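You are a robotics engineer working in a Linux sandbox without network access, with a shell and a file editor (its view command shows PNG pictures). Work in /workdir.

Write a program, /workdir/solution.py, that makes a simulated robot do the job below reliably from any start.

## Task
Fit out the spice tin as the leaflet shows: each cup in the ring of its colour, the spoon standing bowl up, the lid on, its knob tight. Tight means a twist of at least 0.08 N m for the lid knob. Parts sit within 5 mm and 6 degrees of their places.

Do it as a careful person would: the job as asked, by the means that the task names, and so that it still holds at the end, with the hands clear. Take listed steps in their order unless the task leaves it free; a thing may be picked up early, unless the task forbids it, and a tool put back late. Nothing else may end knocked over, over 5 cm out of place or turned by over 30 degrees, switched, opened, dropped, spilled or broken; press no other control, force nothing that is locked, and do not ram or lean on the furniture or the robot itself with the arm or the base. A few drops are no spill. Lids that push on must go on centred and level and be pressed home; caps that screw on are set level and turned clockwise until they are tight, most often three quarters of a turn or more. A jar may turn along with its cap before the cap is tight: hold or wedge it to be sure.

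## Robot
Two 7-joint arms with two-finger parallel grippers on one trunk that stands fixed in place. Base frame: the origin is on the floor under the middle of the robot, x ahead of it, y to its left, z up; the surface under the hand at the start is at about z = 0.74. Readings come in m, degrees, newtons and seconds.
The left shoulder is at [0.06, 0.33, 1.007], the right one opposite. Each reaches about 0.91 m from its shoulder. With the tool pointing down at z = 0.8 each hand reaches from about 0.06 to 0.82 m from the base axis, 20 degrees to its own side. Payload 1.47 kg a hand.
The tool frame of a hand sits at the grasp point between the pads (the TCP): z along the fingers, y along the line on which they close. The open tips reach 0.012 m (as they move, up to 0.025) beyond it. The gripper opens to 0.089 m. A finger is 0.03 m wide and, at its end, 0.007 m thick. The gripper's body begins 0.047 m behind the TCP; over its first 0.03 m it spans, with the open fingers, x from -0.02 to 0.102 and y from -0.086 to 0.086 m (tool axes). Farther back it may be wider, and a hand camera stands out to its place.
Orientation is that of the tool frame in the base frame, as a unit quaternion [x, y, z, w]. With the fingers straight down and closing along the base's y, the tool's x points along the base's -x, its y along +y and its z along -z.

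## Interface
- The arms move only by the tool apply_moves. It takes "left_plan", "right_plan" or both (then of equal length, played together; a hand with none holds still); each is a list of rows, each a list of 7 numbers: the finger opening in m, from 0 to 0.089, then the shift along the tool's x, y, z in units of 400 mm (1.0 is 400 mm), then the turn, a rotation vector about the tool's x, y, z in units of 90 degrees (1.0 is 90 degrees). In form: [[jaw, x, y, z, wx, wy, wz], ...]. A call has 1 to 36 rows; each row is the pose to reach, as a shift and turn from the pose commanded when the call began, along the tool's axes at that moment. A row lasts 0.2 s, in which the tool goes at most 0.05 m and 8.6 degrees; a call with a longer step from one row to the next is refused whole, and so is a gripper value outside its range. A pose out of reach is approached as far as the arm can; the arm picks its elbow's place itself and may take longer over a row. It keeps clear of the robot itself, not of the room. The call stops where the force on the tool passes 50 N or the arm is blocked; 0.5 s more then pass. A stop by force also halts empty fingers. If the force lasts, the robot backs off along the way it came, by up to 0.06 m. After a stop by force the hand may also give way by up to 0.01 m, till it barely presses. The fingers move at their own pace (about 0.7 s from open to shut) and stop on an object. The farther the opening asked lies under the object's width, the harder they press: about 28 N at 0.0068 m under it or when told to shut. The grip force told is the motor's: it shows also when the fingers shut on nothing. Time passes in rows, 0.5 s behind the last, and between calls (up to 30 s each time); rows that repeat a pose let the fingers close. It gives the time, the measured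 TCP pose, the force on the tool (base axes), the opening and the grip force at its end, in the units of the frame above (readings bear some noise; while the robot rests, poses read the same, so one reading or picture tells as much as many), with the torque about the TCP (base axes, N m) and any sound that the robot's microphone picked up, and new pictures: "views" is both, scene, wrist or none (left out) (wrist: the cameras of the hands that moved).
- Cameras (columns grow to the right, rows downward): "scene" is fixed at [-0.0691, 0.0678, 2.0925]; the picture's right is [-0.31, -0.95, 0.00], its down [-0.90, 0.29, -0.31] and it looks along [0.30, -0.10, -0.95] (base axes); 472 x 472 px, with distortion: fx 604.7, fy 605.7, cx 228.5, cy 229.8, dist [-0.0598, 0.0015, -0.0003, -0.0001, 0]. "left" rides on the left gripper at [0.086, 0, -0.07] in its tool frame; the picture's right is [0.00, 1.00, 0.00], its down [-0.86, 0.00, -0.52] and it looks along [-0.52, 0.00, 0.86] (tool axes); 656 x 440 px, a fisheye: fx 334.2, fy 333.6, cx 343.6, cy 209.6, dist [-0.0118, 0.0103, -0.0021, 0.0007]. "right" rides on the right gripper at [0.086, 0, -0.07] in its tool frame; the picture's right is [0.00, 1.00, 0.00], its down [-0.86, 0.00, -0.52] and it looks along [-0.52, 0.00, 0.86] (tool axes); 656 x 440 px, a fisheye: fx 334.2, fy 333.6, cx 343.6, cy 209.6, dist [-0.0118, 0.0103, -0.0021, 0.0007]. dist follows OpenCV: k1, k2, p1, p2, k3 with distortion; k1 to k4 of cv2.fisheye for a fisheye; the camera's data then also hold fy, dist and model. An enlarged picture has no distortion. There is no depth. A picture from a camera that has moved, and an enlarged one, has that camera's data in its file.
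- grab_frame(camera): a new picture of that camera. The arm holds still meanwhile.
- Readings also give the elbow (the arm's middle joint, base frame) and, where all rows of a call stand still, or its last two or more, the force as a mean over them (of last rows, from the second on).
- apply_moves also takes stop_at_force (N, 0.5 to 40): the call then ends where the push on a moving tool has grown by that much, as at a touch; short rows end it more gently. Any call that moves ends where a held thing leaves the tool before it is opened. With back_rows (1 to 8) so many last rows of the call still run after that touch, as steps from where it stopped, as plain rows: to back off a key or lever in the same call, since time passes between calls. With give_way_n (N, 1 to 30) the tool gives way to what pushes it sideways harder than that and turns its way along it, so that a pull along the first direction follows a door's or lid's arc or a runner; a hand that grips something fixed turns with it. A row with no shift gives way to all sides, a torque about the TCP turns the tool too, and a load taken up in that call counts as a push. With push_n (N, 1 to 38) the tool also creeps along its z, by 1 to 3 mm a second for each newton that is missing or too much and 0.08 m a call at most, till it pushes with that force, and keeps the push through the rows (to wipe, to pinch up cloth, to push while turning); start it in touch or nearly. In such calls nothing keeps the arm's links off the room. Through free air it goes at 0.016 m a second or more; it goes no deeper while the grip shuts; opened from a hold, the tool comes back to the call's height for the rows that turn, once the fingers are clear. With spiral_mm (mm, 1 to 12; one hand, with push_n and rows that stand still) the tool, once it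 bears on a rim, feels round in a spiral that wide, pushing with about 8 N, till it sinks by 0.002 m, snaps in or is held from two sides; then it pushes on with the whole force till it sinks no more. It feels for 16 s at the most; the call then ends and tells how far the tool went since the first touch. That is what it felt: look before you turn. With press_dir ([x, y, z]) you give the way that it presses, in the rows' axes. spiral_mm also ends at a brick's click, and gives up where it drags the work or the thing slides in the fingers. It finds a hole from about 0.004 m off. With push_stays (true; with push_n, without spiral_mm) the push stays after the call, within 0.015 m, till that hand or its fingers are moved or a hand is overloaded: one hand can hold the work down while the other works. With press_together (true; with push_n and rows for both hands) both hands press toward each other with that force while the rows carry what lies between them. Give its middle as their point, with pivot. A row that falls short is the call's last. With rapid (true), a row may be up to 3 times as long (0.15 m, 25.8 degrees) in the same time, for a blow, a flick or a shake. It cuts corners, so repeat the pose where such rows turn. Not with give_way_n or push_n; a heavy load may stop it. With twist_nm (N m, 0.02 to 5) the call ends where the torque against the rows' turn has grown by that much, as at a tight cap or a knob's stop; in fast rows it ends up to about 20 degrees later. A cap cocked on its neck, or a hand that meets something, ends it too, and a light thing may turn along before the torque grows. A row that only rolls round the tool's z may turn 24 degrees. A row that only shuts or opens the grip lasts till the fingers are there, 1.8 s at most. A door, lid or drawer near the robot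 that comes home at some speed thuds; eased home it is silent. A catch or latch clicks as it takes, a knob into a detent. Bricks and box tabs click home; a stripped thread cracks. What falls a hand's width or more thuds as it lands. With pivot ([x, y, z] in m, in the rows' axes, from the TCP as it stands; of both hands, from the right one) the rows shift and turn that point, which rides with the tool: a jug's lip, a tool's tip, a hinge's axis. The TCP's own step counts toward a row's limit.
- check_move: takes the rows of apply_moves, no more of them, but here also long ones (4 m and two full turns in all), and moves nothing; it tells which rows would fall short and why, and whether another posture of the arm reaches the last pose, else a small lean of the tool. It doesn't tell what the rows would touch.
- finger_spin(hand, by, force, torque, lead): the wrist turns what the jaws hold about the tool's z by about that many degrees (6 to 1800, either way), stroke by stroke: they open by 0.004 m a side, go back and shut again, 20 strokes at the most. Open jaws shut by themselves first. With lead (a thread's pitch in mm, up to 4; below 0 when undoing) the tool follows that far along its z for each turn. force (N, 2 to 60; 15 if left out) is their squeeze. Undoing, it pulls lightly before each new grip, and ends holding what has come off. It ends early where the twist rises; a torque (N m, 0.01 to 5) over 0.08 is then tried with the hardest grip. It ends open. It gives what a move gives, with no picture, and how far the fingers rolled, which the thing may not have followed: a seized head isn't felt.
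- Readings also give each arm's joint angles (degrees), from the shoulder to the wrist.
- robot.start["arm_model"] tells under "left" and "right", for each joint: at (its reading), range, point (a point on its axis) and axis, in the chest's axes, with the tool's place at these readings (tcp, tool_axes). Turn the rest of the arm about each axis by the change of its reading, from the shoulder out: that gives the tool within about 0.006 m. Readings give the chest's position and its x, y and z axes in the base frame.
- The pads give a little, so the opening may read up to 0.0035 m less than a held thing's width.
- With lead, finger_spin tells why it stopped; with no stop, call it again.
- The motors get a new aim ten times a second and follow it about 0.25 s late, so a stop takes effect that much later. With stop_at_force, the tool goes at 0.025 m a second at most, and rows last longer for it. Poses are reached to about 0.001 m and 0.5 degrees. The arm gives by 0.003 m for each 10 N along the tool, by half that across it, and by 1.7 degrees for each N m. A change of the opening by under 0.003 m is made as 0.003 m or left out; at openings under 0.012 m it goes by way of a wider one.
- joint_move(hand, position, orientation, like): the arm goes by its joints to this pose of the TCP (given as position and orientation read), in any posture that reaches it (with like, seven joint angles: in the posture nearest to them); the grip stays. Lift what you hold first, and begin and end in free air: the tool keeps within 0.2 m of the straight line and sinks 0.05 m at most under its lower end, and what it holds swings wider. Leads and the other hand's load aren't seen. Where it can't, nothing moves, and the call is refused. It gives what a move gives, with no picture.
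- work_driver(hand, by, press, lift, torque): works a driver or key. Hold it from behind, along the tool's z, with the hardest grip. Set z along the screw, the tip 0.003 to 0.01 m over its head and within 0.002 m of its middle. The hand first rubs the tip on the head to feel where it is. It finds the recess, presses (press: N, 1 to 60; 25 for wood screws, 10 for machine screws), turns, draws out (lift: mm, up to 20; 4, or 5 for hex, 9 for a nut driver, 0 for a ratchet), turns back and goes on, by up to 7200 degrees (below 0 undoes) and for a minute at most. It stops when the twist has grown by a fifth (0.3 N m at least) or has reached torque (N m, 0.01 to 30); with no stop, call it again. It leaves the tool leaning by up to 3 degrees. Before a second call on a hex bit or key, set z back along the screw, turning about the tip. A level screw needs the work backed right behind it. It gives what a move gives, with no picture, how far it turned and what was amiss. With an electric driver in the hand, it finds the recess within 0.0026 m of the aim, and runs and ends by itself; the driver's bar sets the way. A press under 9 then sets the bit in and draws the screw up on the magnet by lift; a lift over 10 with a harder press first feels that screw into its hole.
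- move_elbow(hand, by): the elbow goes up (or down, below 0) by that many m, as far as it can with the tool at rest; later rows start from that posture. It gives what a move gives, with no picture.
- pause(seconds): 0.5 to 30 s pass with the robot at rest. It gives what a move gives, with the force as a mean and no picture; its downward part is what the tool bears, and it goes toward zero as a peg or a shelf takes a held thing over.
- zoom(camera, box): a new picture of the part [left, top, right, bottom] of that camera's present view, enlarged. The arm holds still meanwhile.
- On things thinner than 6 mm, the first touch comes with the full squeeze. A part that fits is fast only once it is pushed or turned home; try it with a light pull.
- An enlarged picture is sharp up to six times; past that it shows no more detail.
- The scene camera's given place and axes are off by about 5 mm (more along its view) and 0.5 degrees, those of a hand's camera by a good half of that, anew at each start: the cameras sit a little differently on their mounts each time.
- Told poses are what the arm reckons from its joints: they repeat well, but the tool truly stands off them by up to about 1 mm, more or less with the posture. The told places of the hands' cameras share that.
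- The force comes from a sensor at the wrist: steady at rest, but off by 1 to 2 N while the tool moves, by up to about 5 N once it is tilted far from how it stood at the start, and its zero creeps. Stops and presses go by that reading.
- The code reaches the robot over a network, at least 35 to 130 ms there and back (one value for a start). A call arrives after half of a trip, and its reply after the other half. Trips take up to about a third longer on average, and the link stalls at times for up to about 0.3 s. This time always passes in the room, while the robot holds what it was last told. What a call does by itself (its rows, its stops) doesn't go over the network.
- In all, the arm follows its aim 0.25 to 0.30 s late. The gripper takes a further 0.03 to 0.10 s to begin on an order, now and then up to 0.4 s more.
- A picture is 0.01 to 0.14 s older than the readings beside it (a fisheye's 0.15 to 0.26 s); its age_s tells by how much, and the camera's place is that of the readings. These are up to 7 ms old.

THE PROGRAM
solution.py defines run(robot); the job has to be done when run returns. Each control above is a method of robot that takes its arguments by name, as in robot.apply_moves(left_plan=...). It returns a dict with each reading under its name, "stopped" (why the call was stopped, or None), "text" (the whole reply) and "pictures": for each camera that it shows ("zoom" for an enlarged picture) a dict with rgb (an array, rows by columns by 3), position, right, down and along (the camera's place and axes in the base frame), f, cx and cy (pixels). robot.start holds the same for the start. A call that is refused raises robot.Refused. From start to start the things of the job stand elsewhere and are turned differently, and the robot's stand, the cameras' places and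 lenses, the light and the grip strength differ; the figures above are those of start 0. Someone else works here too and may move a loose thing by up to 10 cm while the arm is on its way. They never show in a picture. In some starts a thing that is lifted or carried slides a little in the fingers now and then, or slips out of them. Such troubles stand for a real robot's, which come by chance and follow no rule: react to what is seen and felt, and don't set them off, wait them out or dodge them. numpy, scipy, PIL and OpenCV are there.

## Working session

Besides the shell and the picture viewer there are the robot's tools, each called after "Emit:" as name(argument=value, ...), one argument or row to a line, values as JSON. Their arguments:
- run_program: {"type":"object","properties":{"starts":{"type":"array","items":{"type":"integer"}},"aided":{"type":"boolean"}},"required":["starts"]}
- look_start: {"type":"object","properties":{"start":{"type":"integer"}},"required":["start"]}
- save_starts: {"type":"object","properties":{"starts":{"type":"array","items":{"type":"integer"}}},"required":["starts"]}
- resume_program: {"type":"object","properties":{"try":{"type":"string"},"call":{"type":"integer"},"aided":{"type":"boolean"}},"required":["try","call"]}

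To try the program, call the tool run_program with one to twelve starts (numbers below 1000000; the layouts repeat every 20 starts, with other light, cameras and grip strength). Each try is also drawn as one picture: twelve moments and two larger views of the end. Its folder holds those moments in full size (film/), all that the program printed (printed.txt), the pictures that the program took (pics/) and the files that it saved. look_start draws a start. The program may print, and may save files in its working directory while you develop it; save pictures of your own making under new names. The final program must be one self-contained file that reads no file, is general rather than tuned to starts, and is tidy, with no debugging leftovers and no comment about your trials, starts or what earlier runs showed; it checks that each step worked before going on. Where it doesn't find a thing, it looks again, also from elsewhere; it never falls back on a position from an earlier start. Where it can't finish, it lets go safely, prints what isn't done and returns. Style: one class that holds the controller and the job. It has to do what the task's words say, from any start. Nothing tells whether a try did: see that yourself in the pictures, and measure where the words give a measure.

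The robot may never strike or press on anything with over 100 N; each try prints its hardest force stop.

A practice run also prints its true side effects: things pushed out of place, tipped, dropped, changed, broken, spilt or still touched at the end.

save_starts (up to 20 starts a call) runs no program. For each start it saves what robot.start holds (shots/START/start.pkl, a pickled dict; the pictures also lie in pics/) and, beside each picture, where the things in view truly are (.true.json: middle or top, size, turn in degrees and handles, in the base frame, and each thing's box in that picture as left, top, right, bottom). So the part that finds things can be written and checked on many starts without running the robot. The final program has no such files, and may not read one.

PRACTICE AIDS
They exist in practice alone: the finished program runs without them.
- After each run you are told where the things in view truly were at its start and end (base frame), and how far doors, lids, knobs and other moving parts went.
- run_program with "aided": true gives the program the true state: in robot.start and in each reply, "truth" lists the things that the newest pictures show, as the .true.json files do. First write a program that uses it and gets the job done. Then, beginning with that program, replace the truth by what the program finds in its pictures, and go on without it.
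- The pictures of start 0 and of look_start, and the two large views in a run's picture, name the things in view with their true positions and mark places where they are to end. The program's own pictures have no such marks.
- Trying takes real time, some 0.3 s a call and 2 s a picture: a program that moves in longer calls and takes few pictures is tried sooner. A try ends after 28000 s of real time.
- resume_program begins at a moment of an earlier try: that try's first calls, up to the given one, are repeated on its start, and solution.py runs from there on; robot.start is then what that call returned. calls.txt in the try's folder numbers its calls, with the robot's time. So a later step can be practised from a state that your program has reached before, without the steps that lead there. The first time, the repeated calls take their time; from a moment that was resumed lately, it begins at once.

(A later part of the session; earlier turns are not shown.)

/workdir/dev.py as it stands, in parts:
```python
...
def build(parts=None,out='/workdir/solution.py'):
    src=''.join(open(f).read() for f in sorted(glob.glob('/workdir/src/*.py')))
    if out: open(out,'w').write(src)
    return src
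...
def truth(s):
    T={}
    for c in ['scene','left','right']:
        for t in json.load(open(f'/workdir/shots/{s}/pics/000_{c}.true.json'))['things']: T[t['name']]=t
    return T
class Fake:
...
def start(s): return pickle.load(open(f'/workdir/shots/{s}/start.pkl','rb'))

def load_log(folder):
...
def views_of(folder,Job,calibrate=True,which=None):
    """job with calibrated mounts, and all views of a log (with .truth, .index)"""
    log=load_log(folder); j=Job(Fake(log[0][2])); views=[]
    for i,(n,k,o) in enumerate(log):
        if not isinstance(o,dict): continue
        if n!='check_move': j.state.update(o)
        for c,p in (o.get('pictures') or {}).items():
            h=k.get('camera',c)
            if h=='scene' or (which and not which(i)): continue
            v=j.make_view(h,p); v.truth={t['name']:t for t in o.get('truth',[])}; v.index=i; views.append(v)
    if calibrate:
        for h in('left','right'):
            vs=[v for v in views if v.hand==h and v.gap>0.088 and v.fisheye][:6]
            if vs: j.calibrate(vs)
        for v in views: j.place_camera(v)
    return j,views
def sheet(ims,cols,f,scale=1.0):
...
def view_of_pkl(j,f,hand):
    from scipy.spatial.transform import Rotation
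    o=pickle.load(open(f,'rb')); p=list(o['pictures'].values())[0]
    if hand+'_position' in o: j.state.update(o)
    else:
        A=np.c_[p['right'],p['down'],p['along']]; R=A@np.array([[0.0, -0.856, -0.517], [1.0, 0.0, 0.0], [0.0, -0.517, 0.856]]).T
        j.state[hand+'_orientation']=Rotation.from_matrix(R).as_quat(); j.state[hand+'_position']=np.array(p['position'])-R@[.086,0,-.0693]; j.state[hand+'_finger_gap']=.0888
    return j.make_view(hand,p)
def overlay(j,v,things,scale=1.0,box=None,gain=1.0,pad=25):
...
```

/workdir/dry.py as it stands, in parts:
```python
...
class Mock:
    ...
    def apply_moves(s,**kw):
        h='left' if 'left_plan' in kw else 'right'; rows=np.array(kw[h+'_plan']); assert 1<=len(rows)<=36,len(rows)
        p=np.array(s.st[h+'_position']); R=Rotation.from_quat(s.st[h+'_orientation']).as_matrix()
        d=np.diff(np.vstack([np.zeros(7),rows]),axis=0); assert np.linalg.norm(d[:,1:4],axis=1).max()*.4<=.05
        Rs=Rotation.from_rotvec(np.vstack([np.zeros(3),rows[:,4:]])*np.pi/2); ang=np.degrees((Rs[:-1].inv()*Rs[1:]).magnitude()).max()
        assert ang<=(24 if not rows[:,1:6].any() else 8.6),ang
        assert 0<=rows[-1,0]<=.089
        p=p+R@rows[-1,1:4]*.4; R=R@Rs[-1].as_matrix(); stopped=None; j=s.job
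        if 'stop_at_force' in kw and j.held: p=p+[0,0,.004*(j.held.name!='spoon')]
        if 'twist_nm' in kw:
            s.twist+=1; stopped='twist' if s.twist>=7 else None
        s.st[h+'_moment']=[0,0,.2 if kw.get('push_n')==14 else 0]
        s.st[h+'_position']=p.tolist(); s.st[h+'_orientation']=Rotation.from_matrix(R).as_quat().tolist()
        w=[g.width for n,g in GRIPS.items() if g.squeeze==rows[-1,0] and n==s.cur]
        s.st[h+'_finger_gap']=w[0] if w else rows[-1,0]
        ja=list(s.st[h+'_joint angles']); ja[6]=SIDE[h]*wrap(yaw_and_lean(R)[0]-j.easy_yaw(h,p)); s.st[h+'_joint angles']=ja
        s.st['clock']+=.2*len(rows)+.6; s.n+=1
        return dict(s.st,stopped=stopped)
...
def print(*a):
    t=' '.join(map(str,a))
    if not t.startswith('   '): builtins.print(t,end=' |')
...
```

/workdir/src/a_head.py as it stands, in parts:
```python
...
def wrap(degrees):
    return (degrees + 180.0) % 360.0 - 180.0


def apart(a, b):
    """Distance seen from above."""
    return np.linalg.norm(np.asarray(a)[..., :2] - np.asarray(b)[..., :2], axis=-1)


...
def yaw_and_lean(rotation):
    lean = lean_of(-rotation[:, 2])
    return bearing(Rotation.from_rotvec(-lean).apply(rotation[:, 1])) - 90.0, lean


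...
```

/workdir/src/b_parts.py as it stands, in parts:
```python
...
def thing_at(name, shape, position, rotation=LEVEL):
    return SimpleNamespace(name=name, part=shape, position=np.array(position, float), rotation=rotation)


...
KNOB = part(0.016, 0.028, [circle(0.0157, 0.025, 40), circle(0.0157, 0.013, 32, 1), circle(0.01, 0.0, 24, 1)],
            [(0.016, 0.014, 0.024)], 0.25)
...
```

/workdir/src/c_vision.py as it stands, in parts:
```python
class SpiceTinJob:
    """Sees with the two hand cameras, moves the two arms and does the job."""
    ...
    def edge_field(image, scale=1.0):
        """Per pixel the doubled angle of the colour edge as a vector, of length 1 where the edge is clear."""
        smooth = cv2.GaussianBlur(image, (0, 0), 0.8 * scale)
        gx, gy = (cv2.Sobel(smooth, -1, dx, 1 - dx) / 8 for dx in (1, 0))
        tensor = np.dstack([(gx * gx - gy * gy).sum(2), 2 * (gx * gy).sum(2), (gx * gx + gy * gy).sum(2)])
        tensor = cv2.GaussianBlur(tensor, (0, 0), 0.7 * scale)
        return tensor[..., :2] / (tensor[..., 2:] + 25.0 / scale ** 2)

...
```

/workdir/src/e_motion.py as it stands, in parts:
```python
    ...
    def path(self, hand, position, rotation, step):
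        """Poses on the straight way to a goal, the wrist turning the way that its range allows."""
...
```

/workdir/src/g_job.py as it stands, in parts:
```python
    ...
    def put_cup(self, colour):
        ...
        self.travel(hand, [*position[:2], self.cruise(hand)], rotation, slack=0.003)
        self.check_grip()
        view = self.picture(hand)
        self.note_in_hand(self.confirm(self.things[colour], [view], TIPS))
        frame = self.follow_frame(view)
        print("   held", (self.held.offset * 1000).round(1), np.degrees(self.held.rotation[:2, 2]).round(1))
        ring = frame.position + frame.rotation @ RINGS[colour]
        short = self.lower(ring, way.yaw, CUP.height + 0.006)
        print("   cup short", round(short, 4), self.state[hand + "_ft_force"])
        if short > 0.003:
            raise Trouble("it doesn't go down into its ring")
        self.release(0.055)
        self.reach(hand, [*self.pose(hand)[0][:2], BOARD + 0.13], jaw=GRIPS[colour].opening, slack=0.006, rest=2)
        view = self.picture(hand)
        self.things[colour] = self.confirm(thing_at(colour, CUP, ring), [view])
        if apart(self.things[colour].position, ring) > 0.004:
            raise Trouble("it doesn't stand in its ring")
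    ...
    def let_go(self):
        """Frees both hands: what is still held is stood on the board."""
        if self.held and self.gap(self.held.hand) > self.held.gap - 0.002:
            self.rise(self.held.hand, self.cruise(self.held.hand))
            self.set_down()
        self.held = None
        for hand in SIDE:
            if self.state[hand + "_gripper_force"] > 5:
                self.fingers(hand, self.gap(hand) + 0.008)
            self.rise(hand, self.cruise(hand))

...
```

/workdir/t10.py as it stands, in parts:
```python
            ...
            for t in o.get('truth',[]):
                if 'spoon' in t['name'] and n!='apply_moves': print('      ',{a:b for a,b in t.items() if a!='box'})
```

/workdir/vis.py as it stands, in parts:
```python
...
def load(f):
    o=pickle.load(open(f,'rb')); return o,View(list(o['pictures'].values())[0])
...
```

```bash
cd /workdir
cat > tl.py <<'E'
"""timeline: tl.py run t0 t1 [names]"""
from dev import *
from scipy.spatial.transform import Rotation
exec(open('src/a_head.py').read())
run,t0,t1=sys.argv[1],float(sys.argv[2]),float(sys.argv[3]); names=sys.argv[4:]
log=load_log('runs/'+run); last={}; clock=0
for i,(n,k,o) in enumerate(log):
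    if not isinstance(o,dict):
        if t0<=clock<=t1: print(i,n,o[:150])
        continue
    clock=o.get('clock',clock)
    show=t0<=clock<=t1
    if show and n=='apply_moves':
        h='left' if 'left_plan' in k else 'right'
        y,l=yaw_and_lean(Rotation.from_quat(o[h+'_orientation']).as_matrix())
        print(i,f'{clock:.1f}',h[0],len(k[h+'_plan']),{a:b for a,b in k.items() if 'plan' not in a} or '',o[h+'_position'],f'yaw {wrap(y):.0f} lean',np.degrees(l[:2]).round(),'F',o[h+'_ft_force'],'gap',o[h+'_finger_gap'],'g',o[h+'_gripper_force'],(o['stopped'] or '')[:70],o.get('sound',''))
    elif show: print(i,n,k.get('camera',''),o['text'][:90] if n=='check_move' else '')
    for t in o.get('truth',[]):
        key=(tuple(t['centre']),t.get('tilt'),t.get('yaw')) if 'centre' in t else None
        if key and t['name'] in last and last[t['name']]!=key and show and (not names or any(x in t['name'] for x in names)):
            if np.linalg.norm(np.subtract(key[0],last[t['name']][0]))>0.0012 or abs((key[1] or 0)-(last[t['name']][1] or 0))>1: print('        ->',t['name'],*key)
        last[t['name']]=key
E
for s in 201 204 211; do echo == $s; python3 tl.py 017_start$s 45 70; grep -B6 -m1 TROUBLE runs/017_start$s/dbg.txt; done
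```

```text
== 201
26 56.6 r 24  [0.5557, 0.0808, 0.8604] yaw 120 lean [-0. -0.] F [0.0, 0.6, 0.0] gap 0.0888 g 0.1  
27 grab_frame right 
28 58.1 r 4  [0.5564, 0.08, 0.7941] yaw 120 lean [ 0. -0.] F [-0.7, 0.7, 0.1] gap 0.0888 g 0.1  
        -> cup frame (0.52, 0.096, 0.758) 0 -89.0
29 59.7 r 7 {'stop_at_force': 4} [0.5554, 0.0804, 0.7776] yaw 120 lean [-0. -0.] F [-0.1, -0.2, 0.5] gap 0.0888 g 0.2 stopped in row 5 (right hand): the force on the tool changed by as muc 
        -> cup frame (0.485, 0.111, 0.757) 0 -87.0
30 61.5 r 6  [0.5556, 0.0805, 0.8597] yaw 120 lean [-0. -0.] F [0.1, 0.7, -0.3] gap 0.0888 g 0.1  
31 66.0 r 19  [0.2985, -0.5194, 1.0399] yaw -119 lean [0. 0.] F [0.0, 0.4, 0.1] gap 0.0888 g 0.1  
32 69.0 l 12  [0.4599, 0.2995, 1.0403] yaw 90 lean [0. 0.] F [0.1, 0.1, -0.2] gap 0.0888 g 0.1  
33 grab_frame left 
   fit frame 57s [ 1.1 -0.6  0. ] tilt 0.0 score 0.91 seen 1.00
TROUBLE frame: the fingers met something 59.7
== 204
26 57.9 r 8  [0.3009, -0.5205, 1.0396] yaw -118 lean [ 0. -0.] F [0.0, 0.4, -0.3] gap 0.0888 g 0.0  
27 check_move  every row is in reach
28 62.8 l 21  [0.4574, 0.2296, 0.8596] yaw -120 lean [-0. -0.] F [-0.3, 0.3, 0.2] gap 0.0888 g 0.0  
29 grab_frame left 
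30 64.3 l 4  [0.4559, 0.2302, 0.7939] yaw -120 lean [-0.  0.] F [0.7, -0.1, 0.3] gap 0.0888 g 0.0  
        -> cup frame (0.407, 0.234, 0.758) 0 -89.0
31 65.9 l 7 {'stop_at_force': 4} [0.4567, 0.2302, 0.7775] yaw -120 lean [-0.  0.] F [0.0, -0.1, 1.4] gap 0.0888 g 0.0 stopped in row 5 (left hand): the force on the tool changed by as much 
        -> cup frame (0.381, 0.236, 0.757) 0 -89.0
32 67.7 l 6  [0.4563, 0.23, 0.8592] yaw -120 lean [-0. -0.] F [0.0, 0.3, -0.1] gap 0.0888 g 0.2  
   fit frame 63s [ 0.7 -0.3  0. ] tilt 0.0 score 0.85 seen 1.00
TROUBLE frame: the fingers met something 65.9
== 211
25 52.1 r 8  [0.3016, -0.5207, 1.0395] yaw -118 lean [0. 0.] F [0.0, 0.2, -0.1] gap 0.0889 g 0.0  
26 check_move  every row is in reach
27 56.9 l 21  [0.5553, 0.1789, 0.8595] yaw -120 lean [ 0. -0.] F [0.3, 0.4, -0.2] gap 0.0889 g 0.1  
28 grab_frame left 
29 58.5 l 4  [0.556, 0.1796, 0.7935] yaw -120 lean [ 0. -0.] F [0.5, 0.2, 0.4] gap 0.0889 g 0.1  
        -> cup frame (0.566, 0.139, 0.757) 0 -90.0
30 60.2 l 7 {'stop_at_force': 4} [0.5555, 0.1797, 0.7776] yaw -120 lean [-0.  0.] F [0.0, 0.4, 0.7] gap 0.0889 g 0.2 stopped in row 6 (left hand): the force on the tool changed by as much 
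31 62.0 l 6  [0.5556, 0.18, 0.8594] yaw -120 lean [-0. -0.] F [0.1, 0.0, -0.1] gap 0.0889 g 0.2  
32 67.4 l 24  [0.4597, 0.2995, 1.0393] yaw 90 lean [-0. -0.] F [0.3, 0.3, -0.3] gap 0.0889 g 0.0  
33 grab_frame left 
   fit frame 57s [-0.1 -0.1  0. ] tilt 0.0 score 0.85 seen 1.00
TROUBLE frame: the fingers met something 60.2
```

```bash
cd /workdir && echo == 203; python3 tl.py 017_start203 105 128; grep -B8 -m1 TROUBLE runs/017_start203/dbg.txt; echo == 208; python3 tl.py 017_start208 136 148;  python3 tl.py 017_start208 215 230; python3 tl.py 017_start208 275 286;  grep -B6 TROUBLE runs/017_start208/dbg.txt | tail -22
```

```text
== 203
59 105.7 r 15 {'stop_at_force': 3.0} [0.456, -0.1096, 0.8044] yaw 120 lean [ 0. -0.] F [-0.3, 0.1, 0.4] gap 0.05 g 24.9 stopped in row 15 (right hand): the force on the tool changed by as mu 
        -> turmeric cup (0.456, -0.11, 0.774) 0 1.0
60 107.1 r 3  [0.456, -0.1096, 0.8044] yaw 120 lean [ 0. -0.] F [-0.3, 0.1, -0.1] gap 0.0552 g 0.0  
61 108.3 r 3  [0.4559, -0.1098, 0.8299] yaw 120 lean [ 0. -0.] F [-0.2, 0.6, -0.4] gap 0.0552 g 0.1  
62 109.8 r 4  [0.4561, -0.1095, 0.879] yaw 120 lean [ 0. -0.] F [0.1, 0.1, -0.4] gap 0.07 g 0.0  
63 grab_frame right 
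64 check_move  every row is in reach
65 114.4 r 19  [0.1998, 0.0815, 0.8587] yaw -150 lean [  0. -21.] F [-0.4, 0.3, -0.2] gap 0.07 g 0.1  
66 grab_frame right 
67 115.8 r 3  [0.216, 0.0817, 0.8203] yaw -150 lean [  1. -22.] F [-0.6, 0.3, 0.0] gap 0.07 g 0.1  
68 118.0 r 8 {'stop_at_force': 4} [0.2248, 0.0814, 0.7948] yaw -150 lean [  1. -21.] F [-0.4, 0.4, -0.4] gap 0.07 g 0.1  
69 grab_frame right 
70 119.8 r 3  [0.2248, 0.0815, 0.795] yaw -150 lean [  1. -21.] F [-0.4, 0.6, -0.1] gap 0.0488 g 22.4  
71 121.2 r 4  [0.2248, 0.0817, 0.8204] yaw -150 lean [  1. -21.] F [-0.4, 0.3, -1.0] gap 0.0488 g 22.8  
        -> masala cup (0.241, 0.085, 0.794) 21 73.0
72 122.3 r 2  [0.2244, 0.0819, 0.8762] yaw -150 lean [  1. -21.] F [-0.4, 0.3, -0.1] gap 0.04 g 0.1 stopped in row 2 (right hand): the held thing left the tool; the comma 
        -> masala cup (0.179, 0.077, 0.755) 37 79.0
73 126.3 r 17  [0.3003, -0.5201, 1.0394] yaw -118 lean [0. 0.] F [0.0, 0.2, -0.6] gap 0.0888 g 0.1  
        -> masala cup (0.179, 0.078, 0.755) 40 81.0
   lower 0.0001 True
   cup short 0.0001 [-0.3, 0.1, 0.4]
   fit yellow 110s [ 0.2 -0.1  0. ] tilt 0.0 score 0.57 seen 0.58
  way orange right 0.0 -150 -150 False
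   fit orange 114s [-0.8  0.2  0.4] tilt 20.4 score 0.78 seen 0.57
   hue orange [6.7 1.7 8.2 4.9 5.4 8.4 9.4]
   fit orange 118s [-0.1 -0.4  0.1] tilt 20.6 score 0.73 seen 0.62
   hue orange [6.3 1.7 8.7 5.2 5.8 8.8 9.6]
TROUBLE orange: the right arm was stopped: stopped in row 2 (right hand): the held thing left the tool; the commanded pose is now the measured one 122.3
== 208
81 136.1 r 4  [0.4486, -0.0433, 0.8792] yaw -150 lean [1. 0.] F [0.4, 0.3, 0.2] gap 0.07 g 0.0  
82 grab_frame right 
83 139.8 r 15  [0.3003, -0.521, 1.0407] yaw -119 lean [ 0. -0.] F [0.2, 0.2, 0.1] gap 0.0888 g 0.1  
84 check_move  every row is in reach
85 144.7 l 21  [0.6252, 0.0208, 0.858] yaw -150 lean [  2. -30.] F [0.3, 0.6, -0.4] gap 0.0696 g 0.1  
86 grab_frame left 
128 215.9 l 15  [0.3002, 0.52, 1.0406] yaw 118 lean [-0. -0.] F [-0.3, -0.1, -0.2] gap 0.0888 g 0.1  
129 check_move  every row is in reach
130 220.4 r 19  [0.3471, 0.0733, 0.8587] yaw -45 lean [-0.  0.] F [-0.1, 0.4, -0.2] gap 0.07 g 0.0  
131 grab_frame right 
132 221.5 r 2  [0.348, 0.0738, 0.8279] yaw -45 lean [ 0. -0.] F [0.2, 0.4, 0.4] gap 0.07 g 0.1  
133 223.8 r 8 {'stop_at_force': 4} [0.3473, 0.0735, 0.8024] yaw -45 lean [-0.  0.] F [0.2, 0.2, 0.1] gap 0.07 g 0.1  
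134 grab_frame right 
135 225.5 r 3  [0.3472, 0.0738, 0.8027] yaw -45 lean [-0.  0.] F [0.0, 0.8, 0.1] gap 0.0484 g 27.4  
136 226.9 r 4  [0.348, 0.073, 0.8276] yaw -45 lean [-0.  0.] F [0.2, 0.4, -0.2] gap 0.0376 g 0.1 stopped in row 4 (right hand): the held thing left the tool; the comma 
        -> chilli cup (0.343, 0.076, 0.771) 0 -90.0
137 227.9 r 2  [0.3476, 0.0729, 0.8592] yaw -45 lean [-0. -0.] F [0.2, 0.2, 0.1] gap 0.0408 g 0.0  
161 275.5 r 15  [0.3484, 0.0714, 0.8584] yaw -45 lean [-0. -0.] F [0.1, 0.4, 0.0] gap 0.07 g 0.2  
162 grab_frame right 
163 276.6 r 2  [0.3469, 0.072, 0.8282] yaw -45 lean [-0.  0.] F [0.1, 0.5, 0.0] gap 0.07 g 0.1  
164 278.8 r 8 {'stop_at_force': 4} [0.3479, 0.0725, 0.8018] yaw -45 lean [0. 0.] F [0.1, 0.3, -0.1] gap 0.07 g 0.1  
165 grab_frame right 
166 280.6 r 3  [0.348, 0.0726, 0.802] yaw -45 lean [0. 0.] F [0.3, 0.3, 0.2] gap 0.0484 g 27.4  
        -> chilli cup (0.344, 0.077, 0.771) 0 -90.0
167 282.0 r 4  [0.3478, 0.0722, 0.8269] yaw -45 lean [0. 0.] F [0.3, 0.4, -0.6] gap 0.0484 g 27.4  
        -> chilli cup (0.344, 0.077, 0.796) 0 -90.0
168 283.1 r 2  [0.3475, 0.0727, 0.8775] yaw -45 lean [0. 0.] F [-0.1, 0.5, 0.2] gap 0.0396 g 0.1 stopped in row 2 (right hand): the held thing left the tool; the comma 
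        -> chilli cup (0.344, 0.077, 0.771) 0 -90.0
   fit white 145s [-2.8 -7.   5.4] tilt 31.4 score 0.22 seen 0.51
TROUBLE white: white is not where it was 144.7
--
   fit white 212s [-0.2  0.9  0. ] tilt 0.0 score 0.66 seen 0.55
  way red right 1.2 -45 -30 False
   fit red 220s [0.2 0.3 0. ] tilt 0.0 score 0.80 seen 0.58
   hue red [11.9  5.5 10.9  2.7  8.1 10.9 13.9]
   fit red 224s [0.2 0.3 0. ] tilt 0.0 score 0.63 seen 0.62
   hue red [12.6  6.3 11.4  3.3  8.7 11.5 14.6]
TROUBLE red: the right arm was stopped: stopped in row 4 (right hand): the held thing left the tool; the commanded pose is now the measured one 226.9
  way red right 0.9 -45 -30 False
   fit red 276s [1.  0.7 0. ] tilt 0.0 score 0.77 seen 0.58
   hue red [11.9  5.5 10.7  2.6  8.  10.8 13.8]
   fit red 279s [-0.6 -0.5  0. ] tilt 0.0 score 0.66 seen 0.62
   hue red [12.6  6.3 11.4  3.1  8.7 11.5 14.6]
TROUBLE red: the right arm was stopped: stopped in row 2 (right hand): the held thing left the tool; the commanded pose is now the measured one 283.1
  way red right 0.9 -45 -30 False
   fit red 331s [0.7 0.2 0. ] tilt 0.0 score 0.76 seen 0.58
   hue red [12.   5.7 10.8  2.8  8.1 10.9 13.9]
   fit red 334s [-0.2 -0.2  0. ] tilt 0.0 score 0.63 seen 0.62
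   hue red [12.7  6.3 11.5  3.1  8.7 11.5 14.6]
TROUBLE red: the right arm was stopped: stopped in row 2 (right hand): the held thing left the tool; the commanded pose is now the measured one 338.8
```

```bash
cd /workdir && cat > t13.py <<'E'
from dev import *
from scipy.spatial.transform import Rotation
import pickle
def raw(folder):
    out=[]
    with open(folder+'/log.pkl','rb') as f:
        while True:
            try: out.append(pickle.load(f))
            except EOFError: return out
for run in sys.argv[1:]:
    log=raw(run); T={}; held=None; out=[]
    for i,(n,k,o) in enumerate(log):
        if not isinstance(o,dict): continue
        fresh={t['name']:t for t in o.get('truth',[]) if 'centre' in t}; T.update(fresh)
        if n!='apply_moves': continue
        h='left' if 'left_plan' in k else 'right'
        p=np.array(o[h+'_position']); R=Rotation.from_quat(o[h+'_orientation']).as_matrix(); g=o[h+'_gripper_force']
        if g>8 and not held:
            name=min((x for x in T if x not in('spice tin','spice board')),key=lambda x:np.linalg.norm(np.array(T[x]['centre'])[:2]-p[:2])+(.05 if x=='cup frame' and o[h+'_finger_gap']<.06 else 0)+(.01 if 'cup' in x and x!='cup frame' and o[h+'_finger_gap']<.04 else 0)+(.01 if 'tin lid' in x and o[h+'_finger_gap']>.02 else 0))
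            held=dict(name=name,off=(np.array(T[name]['centre'])-p)@R,gap=o[h+'_finger_gap'],g=g,mx=np.zeros(3),i=i,h=h,tilt=0,t0=T[name]['tilt'])
        elif held and g>8 and held['name'] in fresh and not k.get('push_n') and not k.get('stop_at_force'):
            d=(np.array(fresh[held['name']]['centre'])-p)@R-held['off']
            if np.linalg.norm(d)>np.linalg.norm(held['mx']): held['mx']=d
            held['tilt']=max(held['tilt'],abs(fresh[held['name']]['tilt']-held['t0']))
        elif held and g<=8:
            lost='left the tool' in (o['stopped'] or '')
            if 'knob' in held['name'] and out and 'knob' in out[-1] and not lost and np.linalg.norm(held['mx'])<.002: pass
            else: out.append(f"{held['name'].split()[0] if 'cup' in held['name'] else held['name'].split()[-1]}/{held['h'][0]} {held['gap']*1000:.1f} {held['g']:.0f}N"+(f" SLID{(held['mx']*1000).round()} t{held['tilt']} @{held['i']}" if np.linalg.norm(held['mx'])>.002 else '')+(' LOST' if lost else ''))
            held=None
    print(run[-3:],'; '.join(out))
E
python3 t13.py runs/017_start2* runs/016_start*
```

```text
200 cup/l 76.3 28N; turmeric/r 49.9 26N; masala/r 49.5 24N; salt/l 49.5 26N; chilli/r 49.9 26N; clove/r 48.4 28N; peppercorn/r 48.4 23N; cardamom/r 49.5 25N; spoon/r 4.0 26N; lid/r 5.5 27N; knob/r 30.8 27N
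201 cup/r 76.5 28N; turmeric/r 49.3 24N; masala/r 48.3 28N; salt/l 49.9 25N; chilli/r 49.3 24N; clove/r 48.3 28N; peppercorn/r 49.9 26N; cardamom/r 49.6 25N; spoon/r 4.0 26N
202 cup/r 76.5 22N; turmeric/r 49.6 20N; masala/r 50.0 21N; salt/r 48.8 17N; chilli/r 48.4 22N; clove/r 48.4 18N; peppercorn/r 49.6 20N; cardamom/r 48.4 21N; spoon/r 4.0 20N; lid/r 5.2 20N; knob/r 32.0 22N
203 cup/l 76.4 28N; turmeric/r 50.0 25N; masala/r 48.8 22N LOST
204 cup/l 76.4 27N; turmeric/l 50.1 26N; masala/l 48.8 22N; salt/l 49.7 26N; salt/l 49.7 25N; chilli/r 50.1 25N; clove/r 48.4 27N; peppercorn/r 50.1 26N; cardamom/r 50.1 25N
205 cup/r 76.3 22N; turmeric/r 50.0 21N; masala/r 48.8 18N; salt/r 50.0 20N; chilli/r 49.1 18N; clove/r 50.0 21N; peppercorn/r 50.0 20N; cardamom/r 48.4 22N; spoon/r 4.0 20N; lid/r 5.2 21N; knob/r 32.0 22N
206 cup/l 76.4 27N; turmeric/r 50.2 25N; masala/r 48.3 28N; salt/l 48.6 23N; chilli/r 50.2 26N; clove/r 48.3 28N; peppercorn/r 48.6 23N; cardamom/r 50.2 26N; spoon/l 4.2 26N; lid/r 5.7 27N; knob/l 31.9 28N
207 cup/l 76.4 27N; turmeric/r 50.0 25N; masala/r 49.1 23N; salt/l 49.1 24N; chilli/r 48.3 28N; clove/r 50.0 26N; peppercorn/r 48.7 27N; cardamom/r 48.3 28N; spoon/r 4.0 26N; lid/r 5.3 27N; knob/r 31.9 28N SLID[-2. -1.  0.] t0 @231; knob/r 30.9 28N SLID[-2.  0. -1.] t1 @311
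208 cup/l 76.5 28N; turmeric/r 50.0 26N; masala/r 50.0 25N; salt/l 49.6 26N; chilli/r 48.4 27N LOST; chilli/r 48.4 27N LOST; chilli/r 48.4 22N LOST
209 cup/l 76.3 23N; turmeric/r 50.0 21N; masala/l 50.0 21N SLID[-0.  1. -1.] t19 @75; salt/l 48.2 19N; chilli/r 49.0 20N; clove/r 48.2 23N; peppercorn/r 48.2 19N; cardamom/r 50.0 22N; spoon/r 4.0 21N; lid/r 5.8 22N; knob/l 31.0 23N SLID[-0.  2. -1.] t0 @264
210 cup/l 76.3 25N; turmeric/r 49.9 23N; masala/r 48.4 25N; salt/r 49.9 23N; chilli/r 49.9 22N; clove/r 48.4 25N; peppercorn/r 49.9 23N; cardamom/r 49.9 22N; spoon/r 4.1 23N; lid/r 5.2 24N; knob/r 31.9 25N
211 cup/l 76.3 28N; turmeric/r 50.0 25N; masala/r 49.7 25N; salt/l 48.2 22N; chilli/r 48.2 28N; clove/r 48.2 23N; peppercorn/r 50.0 25N; cardamom/r 49.7 25N; spoon/r 4.0 26N; lid/r 5.0 27N; knob/r 32.0 28N
rt0 cup/l 76.4 27N; turmeric/r 50.0 26N; masala/r 49.2 24N; salt/l 50.0 26N; chilli/r 50.0 27N; clove/r 48.4 22N; peppercorn/r 48.4 22N; cardamom/r 49.6 25N; spoon/r 4.0 26N SLID[1. 0. 2.] t1 @189
104 cup/l 76.4 28N; turmeric/l 50.0 26N; masala/l 48.8 23N; salt/r 49.6 24N; salt/l 49.6 24N; chilli/r 50.0 26N; clove/r 48.5 21N; peppercorn/r 50.0 26N; cardamom/r 50.0 25N; spoon/l 4.0 26N; lid/r 5.5 27N
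107 cup/l 76.5 27N; turmeric/r 50.0 25N; masala/r 48.8 23N; salt/l 49.3 25N; chilli/r 50.0 26N; clove/r 50.0 25N; peppercorn/r 48.8 22N; cardamom/r 48.5 28N; spoon/r 4.0 26N; lid/r 5.3 27N; knob/r 32.0 28N
```

```bash
cd /workdir && echo == 201; grep -B9 -m2 TROUBLE runs/017_start201/dbg.txt | tail -10; python3 tl.py 017_start201 326 342 | cut -c1-170; echo == 204;  grep -A40 "fit green" runs/017_start204/dbg.txt | tail -22;  python3 tl.py 017_start204 345 356| cut -c1-170; echo == 207; grep -B7 TROUBLE runs/017_start207/dbg.txt;  python3 tl.py 017_start207 330 362| cut -c1-170; echo == 209; grep -B5 TROUBLE runs/017_start209/dbg.txt;  python3 tl.py 017_start209 232 243| cut -c1-170
```

```text
== 201
   fit frame 320s [0.2 0.6 0. ] tilt 0.0 score 0.61 seen 0.26
   fit holder 322s [-0.5 -0.2  0. ] tilt 0.0 score 0.70 seen 0.91
   fit spoon 322s [-0.5  8.6  0. ] tilt 0.0 score 0.42 seen 1.45
   fit holder 325s [-0.   0.5  0. ] tilt 0.0 score 0.54 seen 0.93
   fit spoon 325s [-0.5  9.8  0. ] tilt 0.0 score 0.60 seen 1.45
   fit frame 332s [ 0.2 -0.2  0. ] tilt 0.0 score 0.77 seen 0.56
   lower -0.0036 False
   spoon short -0.003597964498011974 [0.2, 0.3, -0.1]
   fit spoon 340s [-2.  14.6  0. ] tilt 0.0 score 0.13 seen 0.94
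TROUBLE spoon: spoon is not where it was 340.3
221 327.0 r 3  [0.4611, -0.2783, 0.8141] yaw -90 lean [0. 0.] F [0.3, 0.3, 0.0] gap 0.004 g 25.7  
222 328.4 r 4  [0.4618, -0.2783, 0.8391] yaw -90 lean [0. 0.] F [0.1, -0.2, -0.4] gap 0.004 g 26.0  
        -> spice spoon (0.462, -0.285, 0.802) 0 -90.0
223 329.4 r 2  [0.4614, -0.278, 0.8896] yaw -90 lean [0. 0.] F [0.5, 0.2, -0.1] gap 0.004 g 25.6  
        -> spice spoon (0.461, -0.285, 0.852) 0 -90.0
224 331.6 r 8  [0.5186, -0.2196, 0.8883] yaw -90 lean [0. 0.] F [0.0, 0.2, -0.5] gap 0.004 g 26.1  
        -> spice spoon (0.518, -0.226, 0.851) 0 -90.0
225 zoom right 
226 grab_frame right 
227 333.3 r 4  [0.5195, -0.2201, 0.8457] yaw -90 lean [0. 0.] F [0.1, 0.2, -0.2] gap 0.004 g 25.4  
        -> spice spoon (0.519, -0.226, 0.808) 0 -90.0
228 335.5 r 8 {'stop_at_force': 3.0} [0.5185, -0.2195, 0.822] yaw -90 lean [0. 0.] F [0.2, 0.3, -0.1] gap 0.004 g 25.6  
        -> spice spoon (0.518, -0.226, 0.785) 0 -90.0
229 336.9 r 3  [0.5185, -0.2195, 0.822] yaw -90 lean [0. 0.] F [0.4, 0.5, 0.2] gap 0.012 g 0.0  
        -> spice spoon (0.518, -0.226, 0.78) 0 -90.0
230 338.1 r 3  [0.519, -0.2197, 0.8465] yaw -90 lean [0. 0.] F [0.3, 0.2, -0.4] gap 0.012 g 0.2  
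231 338.9 r 1  [0.519, -0.2191, 0.8595] yaw -90 lean [0. 0.] F [0.3, 0.0, -0.1] gap 0.012 g 0.0  
232 340.3 r 4  [0.5187, -0.287, 0.8689] yaw -90 lean [0. 0.] F [0.3, 0.0, -0.1] gap 0.0883 g 0.0  
233 zoom right 
== 204
   cup short -0.0004 [0.3, 0.2, -0.3]
   fit green 342s [0.4 0.2 0. ] tilt 0.0 score 0.73 seen 0.48
   fit socket 351s [-0.4  1.   0. ] tilt 0.0 score 0.52 seen 1.00
   fit frame 351s [0.  0.8 0. ] tilt 0.0 score 0.62 seen 0.59
   fit holder 353s [-0.5  1.7  0. ] tilt 0.0 score 0.62 seen 0.91
   fit spoon 353s [0.  1.5 0. ] tilt 0.0 score 0.42 seen 1.45
TROUBLE spoon: the left arm fell short 354.9
   fit socket 403s [0.2 0.8 0. ] tilt 0.0 score 0.47 seen 1.00
   fit frame 403s [0.8 0.6 0. ] tilt 0.0 score 0.63 seen 0.56
   fit holder 406s [0.  1.9 0. ] tilt 0.0 score 0.62 seen 0.91
   fit spoon 406s [0.1 0.8 0. ] tilt 0.0 score 0.41 seen 1.45
   fit holder 409s [ 0.4 -0.1  0. ] tilt 0.0 score 0.56 seen 0.91
   fit spoon 409s [0.1 0.5 0. ] tilt 0.0 score 0.36 seen 1.45
   fit holder 412s [-0.2 -0.1  0. ] tilt 0.0 score 0.65 seen 0.91
   fit spoon 412s [ 0.1 -0.3  0. ] tilt 0.0 score 0.41 seen 1.45
TROUBLE spoon: it doesn't stay in its place 413.6
   fit socket 462s [-0.8 -0.3  0. ] tilt 0.0 score 0.48 seen 1.00
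   fit frame 462s [-0.4 -0.5  0. ] tilt 0.0 score 0.64 seen 0.60
   fit holder 465s [-0.5  1.9  0. ] tilt 0.0 score 0.59 seen 0.91
   fit spoon 465s [0.1 0.8 0. ] tilt 0.0 score 0.41 seen 1.45
TROUBLE spoon: the left arm fell short 466.5
Not done: spoon, lid, knob
240 346.3 r 17  [0.3005, -0.5207, 1.0407] yaw -119 lean [-0.  0.] F [0.4, -0.2, 0.1] gap 0.0888 g 0.1  
241 check_move  every row is in reach
242 350.6 l 18  [0.4186, -0.0166, 0.8688] yaw 90 lean [0. 0.] F [0.2, 0.0, 0.2] gap 0.0888 g 0.1  
243 zoom left 
244 grab_frame left 
245 353.0 l 8  [0.3626, -0.1267, 0.86] yaw 90 lean [-0. -0.] F [0.6, 0.1, 0.4] gap 0.0244 g 0.0  
246 zoom left 
247 354.0 l 1  [0.3632, -0.1257, 0.8502] yaw 90 lean [-0. -0.] F [0.3, -0.2, 0.3] gap 0.0244 g 0.1  
248 354.9 l 1  [0.362, -0.1252, 0.8453] yaw 91 lean [-0.  0.] F [0.6, -0.1, 0.4] gap 0.0244 g 0.0  
249 355.7 l 1  [0.3629, -0.1255, 0.8588] yaw 91 lean [-0. -0.] F [0.1, -0.3, 0.3] gap 0.0244 g 0.0  
== 207
   fit knob 332s [-1.   1.7  0. ] tilt 0.0 score 0.65 seen 0.68
   fit knob 335s [-0.9  1.6  0. ] tilt 0.0 score 0.40 seen 0.71
   fit lid 347s [-0.3 -0.5  0. ] tilt 0.0 score 0.50 seen 0.83
   fit knob 347s [-2.3  2.5  2.6] tilt 0.2 score 0.38 seen 0.44
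   lower 0.0076 True
   lower 0.0076 True
   knob short 0.007600386887227528 [0.0, 0.2, 0.2]
TROUBLE knob: it doesn't go down over the stud 351.0
   no way right 2.0 -240.0 [ 0. -0.  0.]
   lower 0.0001 True
   fit knob 409s [-1.1  2.5  0. ] tilt 0.0 score 0.52 seen 0.68
   fit knob 412s [ 0.5 -0.3  0. ] tilt 0.0 score 0.05 seen 0.71
TROUBLE knob: knob is not where it was 412.4
226 331.5 r 10  [0.5115, 0.018, 0.8591] yaw 120 lean [-0.  0.] F [-0.1, 0.0, 0.2] gap 0.0496 g 0.0  
227 grab_frame right 
228 332.9 r 3  [0.5106, 0.0202, 0.8137] yaw 120 lean [-0.  0.] F [-0.3, -0.1, 0.0] gap 0.0496 g 0.0  
229 334.9 r 7 {'stop_at_force': 4} [0.5102, 0.0206, 0.7903] yaw 120 lean [ 0. -0.] F [-0.2, -0.1, -0.2] gap 0.0496 g 0.0  
230 grab_frame right 
231 336.7 r 3  [0.5102, 0.0206, 0.7903] yaw 120 lean [ 0. -0.] F [-0.2, -0.1, -0.1] gap 0.0319 g 28.0  
232 338.1 r 4  [0.5101, 0.0204, 0.8153] yaw 120 lean [ 0. -0.] F [0.0, 0.0, -0.6] gap 0.0319 g 27.8  
        -> lid knob (0.511, 0.018, 0.788) 0 -90.0
233 339.9 r 6  [0.5103, 0.0214, 0.8824] yaw 120 lean [ 0. -0.] F [-0.3, 0.1, -0.4] gap 0.0319 g 28.4  
        -> lid knob (0.511, 0.019, 0.855) 0 -90.0
234 344.6 r 20  [0.584, -0.0781, 0.8819] yaw -96 lean [0. 0.] F [-0.1, 0.3, -0.2] gap 0.0319 g 27.7  
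        -> lid knob (0.584, -0.077, 0.855) 0 54.0
235 347.4 r 11  [0.6073, -0.1077, 0.8824] yaw -53 lean [-0. -0.] F [0.0, -0.1, -0.3] gap 0.0319 g 28.2  
        -> lid knob (0.606, -0.107, 0.855) 0 97.0
236 grab_frame right 
237 348.6 r 2  [0.6053, -0.1066, 0.8731] yaw -53 lean [-0. -0.] F [0.0, 0.0, -0.3] gap 0.0319 g 28.5  
        -> lid knob (0.604, -0.106, 0.846) 0 97.0
238 349.9 r 6 {'stop_at_force': 3.0} [0.6061, -0.1063, 0.8679] yaw -52 lean [-0.  0.] F [0.0, 0.0, 0.1] gap 0.0319 g 28.7 stopped in row 4 (right hand): the force on the 
        -> lid knob (0.605, -0.106, 0.84) 0 97.0
239 351.0 r 4 {'stop_at_force': 5.0} [0.6062, -0.1062, 0.8679] yaw -52 lean [-0.  0.] F [0.0, 0.2, 0.2] gap 0.0319 g 28.2 stopped in row 3 (right hand): the force on the 
240 351.8 r 1  [0.606, -0.106, 0.8816] yaw -53 lean [-0.  0.] F [-0.1, -0.1, -0.4] gap 0.0319 g 28.3  
        -> lid knob (0.605, -0.106, 0.854) 0 97.0
241 check_move  right hand would fall short: row 9, 10, 11 (row 9: joint 7 at its end (1 is at the shoulde
242 check_move  every row is in reach
243 354.2 r 8  [0.5442, 0.0504, 0.8831] yaw -45 lean [-0.  0.] F [-0.1, 0.1, -0.4] gap 0.0319 g 27.7  
        -> lid knob (0.543, 0.051, 0.856) 0 105.0
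244 355.4 r 3  [0.544, 0.0516, 0.851] yaw -45 lean [-0.  0.] F [-0.1, 0.0, -0.1] gap 0.0319 g 28.3  
        -> lid knob (0.543, 0.052, 0.824) 0 105.0
245 357.1 r 5  [0.5442, 0.0503, 0.8051] yaw -45 lean [ 0. -0.] F [0.0, 0.2, -0.1] gap 0.0319 g 28.0  
        -> lid knob (0.543, 0.051, 0.778) 0 105.0
246 358.8 r 6 {'stop_at_force': 3.0} [0.5445, 0.0509, 0.7904] yaw -45 lean [-0.  0.] F [0.0, 0.0, 0.3] gap 0.0319 g 27.8 stopped in row 6 (right hand): the force on the t
        -> lid knob (0.543, 0.051, 0.763) 0 105.0
247 360.3 r 3  [0.5445, 0.0509, 0.7904] yaw -45 lean [-0.  0.] F [-0.2, -0.2, 0.2] gap 0.0496 g 0.0  
248 361.5 r 3  [0.5442, 0.0504, 0.8157] yaw -45 lean [-0.  0.] F [-0.1, 0.2, -0.2] gap 0.0496 g 0.0  
== 209
   fit brown 233s [0.2 1.6 0. ] tilt 0.0 score 0.63 seen 0.53
  way black right 0.0 -30 -31 False
   fit black 237s [ 0.2 -0.7  0. ] tilt 0.0 score 0.79 seen 0.61
   hue black [10.6  7.7  3.   8.8  3.   0.9  5.4]
   fit black 240s [ 0.8 -0.4  0. ] tilt 0.0 score 0.05 seen 0.63
TROUBLE black: black is not where it was 240.2
144 233.0 r 4  [0.507, -0.0749, 0.8794] yaw -91 lean [ 0. -0.] F [-0.3, -0.1, -0.1] gap 0.0695 g 0.0  
145 grab_frame right 
146 check_move  every row is in reach
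147 236.6 r 13  [0.3416, -0.0194, 0.8591] yaw -30 lean [ 0. -0.] F [-0.2, -0.2, 0.4] gap 0.0695 g 0.0  
148 grab_frame right 
149 237.9 r 2  [0.3408, -0.0202, 0.8275] yaw -30 lean [-0.  0.] F [-0.1, 0.1, 0.3] gap 0.0695 g 0.0  
        -> peppercorn cup (0.375, 0.041, 0.771) 0 -104.0
150 240.2 r 8 {'stop_at_force': 4} [0.3425, -0.0209, 0.802] yaw -30 lean [0. 0.] F [0.0, 0.0, -0.1] gap 0.0695 g 0.1  
        -> peppercorn cup (0.385, 0.065, 0.771) 0 -104.0
151 grab_frame right 
152 241.5 r 2  [0.3422, -0.0199, 0.8597] yaw -30 lean [ 0. -0.] F [-0.1, 0.0, -0.1] gap 0.0695 g 0.0  
```

View /workdir/runs/017_start203/film.png

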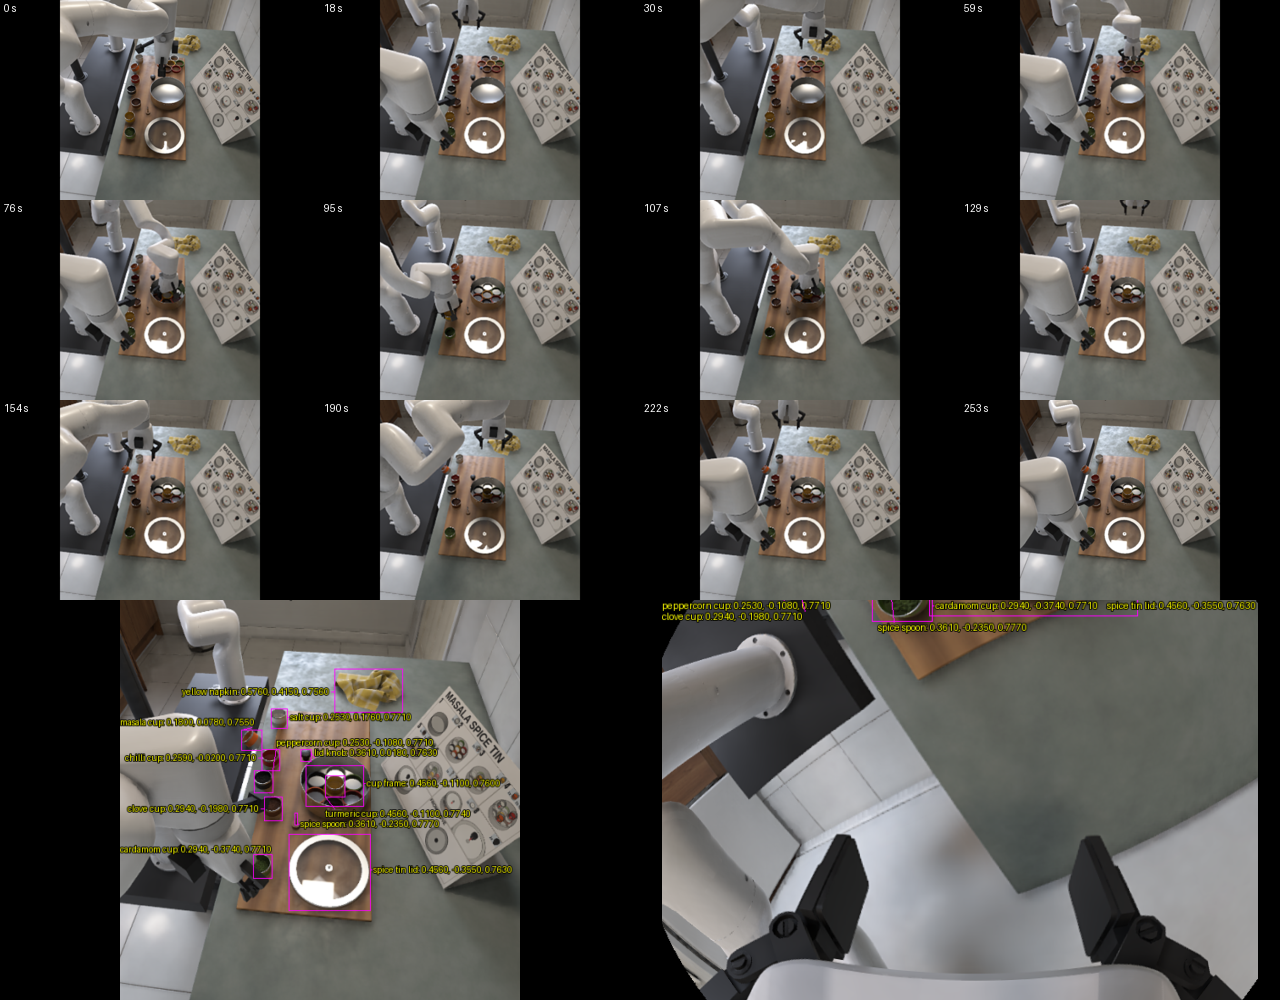

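```bash
cd /workdir && cat > t14.py <<'E'
from dev import *
exec(build(out=None))
import os
out=[]
for s in list(range(200,212)):
    run=f'runs/017_start{s}'
    j,views=views_of(run,SpiceTinJob)
    keep=[]
    for v in views:
        t=[t for n,t in v.truth.items() if 'knob' in n]
        if t and v.fisheye and apart(t[0]['centre'],v.tool[0])<0.01:
            keep.append(v)
        elif not v.fisheye: keep.append(v)
        else:
            t=[t for n,t in v.truth.items() if 'spoon' in n]
            if t and apart(t[0]['centre'],v.tool[0])<0.012: keep.append(v)
    for v in keep: v.run=s; v.rgb=v.rgb.astype('u1'); del v.image,v.edges
    out+=keep
pickle.dump(out,open('close.pkl','wb')); print(len(out))
E
python3 t14.py; cat >> dev.py <<'E'
def revive(j,v):
    v.rgb=v.rgb.astype(np.float32); v.image=np.sqrt(v.rgb+6.0)*16.0; v.edges=j.edge_field(v.image,v.scale); return v
def tr(v,key):
    return next((t for n,t in v.truth.items() if key in n),None)
E
cat > t15.py <<'E'
from dev import *
exec(build(out=None))
j=SpiceTinJob(Fake(start(0))); ims=[]
for v in pickle.load(open('close.pkl','rb')):
    t=tr(v,'knob')
    if t and v.fisheye and apart(t['centre'],v.tool[0])<0.01 and v.run in(207,209,200,202):
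        revive(j,v); g=thing_at('knob',KNOB,np.array(t['centre'])-[0,0,.014])
        ims.append(overlay(j,v,[g],4,330,1.6,30))
sheet(ims[:20],5,'v_knob.png')
E
python3 t15.py; python3 - <<'E'
import sys; sys.path.insert(0,'/workdir')
from dev import *
log=load_log('/workdir/runs/017_start204')
for i in (245,247,248): print(log[i][1],log[i][2]['text'][:700],'\n')
E
```

```text
109
{'left_plan': [[0.025, 0.02320592645025172, 0.01201054912302677, 0.001960087102876783, 7.474555719509035e-05, 0.0002252095754324243, 0.00015007528063539367], [0.025, 0.06961777935075514, 0.03603164736908031, 0.00588026130863035, 0.0002243959402816119, 0.000675575857821822, 0.00045022580020652805], [0.025, 0.1392355587015103, 0.07206329473816075, 0.011760522617260422, 0.0004492696564883699, 0.0013509930192972014, 0.000900451318939066], [0.025, 0.20885333805226544, 0.10809494210724105, 0.017640783925890493, 0.0006746210927597752, 0.0020262513160511707, 0.0013506762747218077], [0.025, 0.25526519095276884, 0.13211604035329458, 0.021560958131644062, 0.0008251207559611782, 0.0024763351722690338, 0.0016508257934934223], [0.025, 0.2784711174030206, 0.14412658947632137, 0.023521045234520845, 0.0009004501930395314, 0.002701350579118592, 0.0018009003860793094], [0.025, 0.2784711174030206, 0.14412658947632137, 0.023521045234520845, 0.0009004501930395314, 0.002701350579118592, 0.0018009003860793094], [0.025, 0.2784711174030206, 0.14412658947632137, 0.023521045234520845, 0.0009004501930395314, 0.002701350579118592, 0.0018009003860793094]]} clock: 353.0
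left_position: [0.3626, -0.1267, 0.86]
left_orientation: [0.708, -0.706, 0.005, 0.001]
left_ft_force: [0.6, 0.1, 0.4]
left_mean force: [0.88, 0.04, 0.48]
left_moment: [-0.01, 0.08, 0.0]
left_finger_gap: 0.0244
left_gripper_force: 0.0
left_joint angles: [175.3, -67.3, -92.2, 102.6, -68.6, 82.7, 6.3]
left_elbow: [0.3341, 0.2998, 1.1183]
right_position: [0.3005, -0.5203, 1.0404]
right_orientation: [0.859, 0.512, -0.001, 0.0]
right_ft_force: [0.5, 0.1, -0.3]
right_mean force: [0.45, 0.03, -0.3]
right_moment: [-0.02, 0.07, 0.0]
right_finger_gap: 0.0888
right_gripper_force: 0.1
right_joint angles: [-12.3, -36.4, -19.4, 135.1, -11.6, 80.1, -87.7]
right_elbow: [-0.075, -0.318, 1.2721]
l 

{'left_plan': [[0.025, -0.0011746498766796129, 0.004965588614442443, 0.04624772755028855, -0.003601775552407122, -0.005402663328610681, 0.001800887776203706]]} clock: 354.0
left_position: [0.3632, -0.1257, 0.8502]
left_orientation: [0.708, -0.707, 0.002, 0.002]
left_ft_force: [0.3, -0.2, 0.3]
left_moment: [0.03, 0.03, 0.0]
left_finger_gap: 0.0244
left_gripper_force: 0.1
left_joint angles: [175.3, -69.2, -92.2, 102.7, -70.1, 83.2, 6.6]
left_elbow: [0.3379, 0.3, 1.1089]
left hand out of reach, approached as far as the arm can: row 1 (row 1: joint 1 at its end (1 is at the shoulder); short by 0.009 m and 0.0 degrees)
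right_position: [0.3005, -0.5203, 1.0404]
right_orientation: [0.859, 0.512, -0.001, 0.0]
right_ft_force: [0.5, 0.1, -0.3]
right_moment: [-0.02, 0.05, 0.0]
right_finger_gap: 0.0888
right_gripper_force: 0.2
right_joint angles: [-12.3, -36.4 

{'left_plan': [[0.025, 0.0015997085460740174, 0.006208934261118155, 0.021792750646643048, -3.9957756199303997e-19, -0.0035992535441706688, 0.0008998133860427631]]} clock: 354.9
left_position: [0.362, -0.1252, 0.8453]
left_orientation: [0.711, -0.703, 0.001, 0.002]
left_ft_force: [0.6, -0.1, 0.4]
left_moment: [0.03, 0.06, 0.0]
left_finger_gap: 0.0244
left_gripper_force: 0.0
left_joint angles: [175.3, -70.1, -92.2, 103.0, -70.9, 83.4, 7.4]
left_elbow: [0.3399, 0.3011, 1.1047]
left hand out of reach, approached as far as the arm can: row 1 (row 1: joint 1 at its end (1 is at the shoulder); short by 0.005 m and 0.0 degrees)
right_position: [0.3006, -0.5202, 1.0404]
right_orientation: [0.859, 0.512, -0.001, 0.0]
right_ft_force: [0.4, 0.2, -0.2]
right_moment: [-0.04, 0.04, 0.0]
right_finger_gap: 0.0888
right_gripper_force: 0.0
right_joint angles: [-12.3, -36 
```

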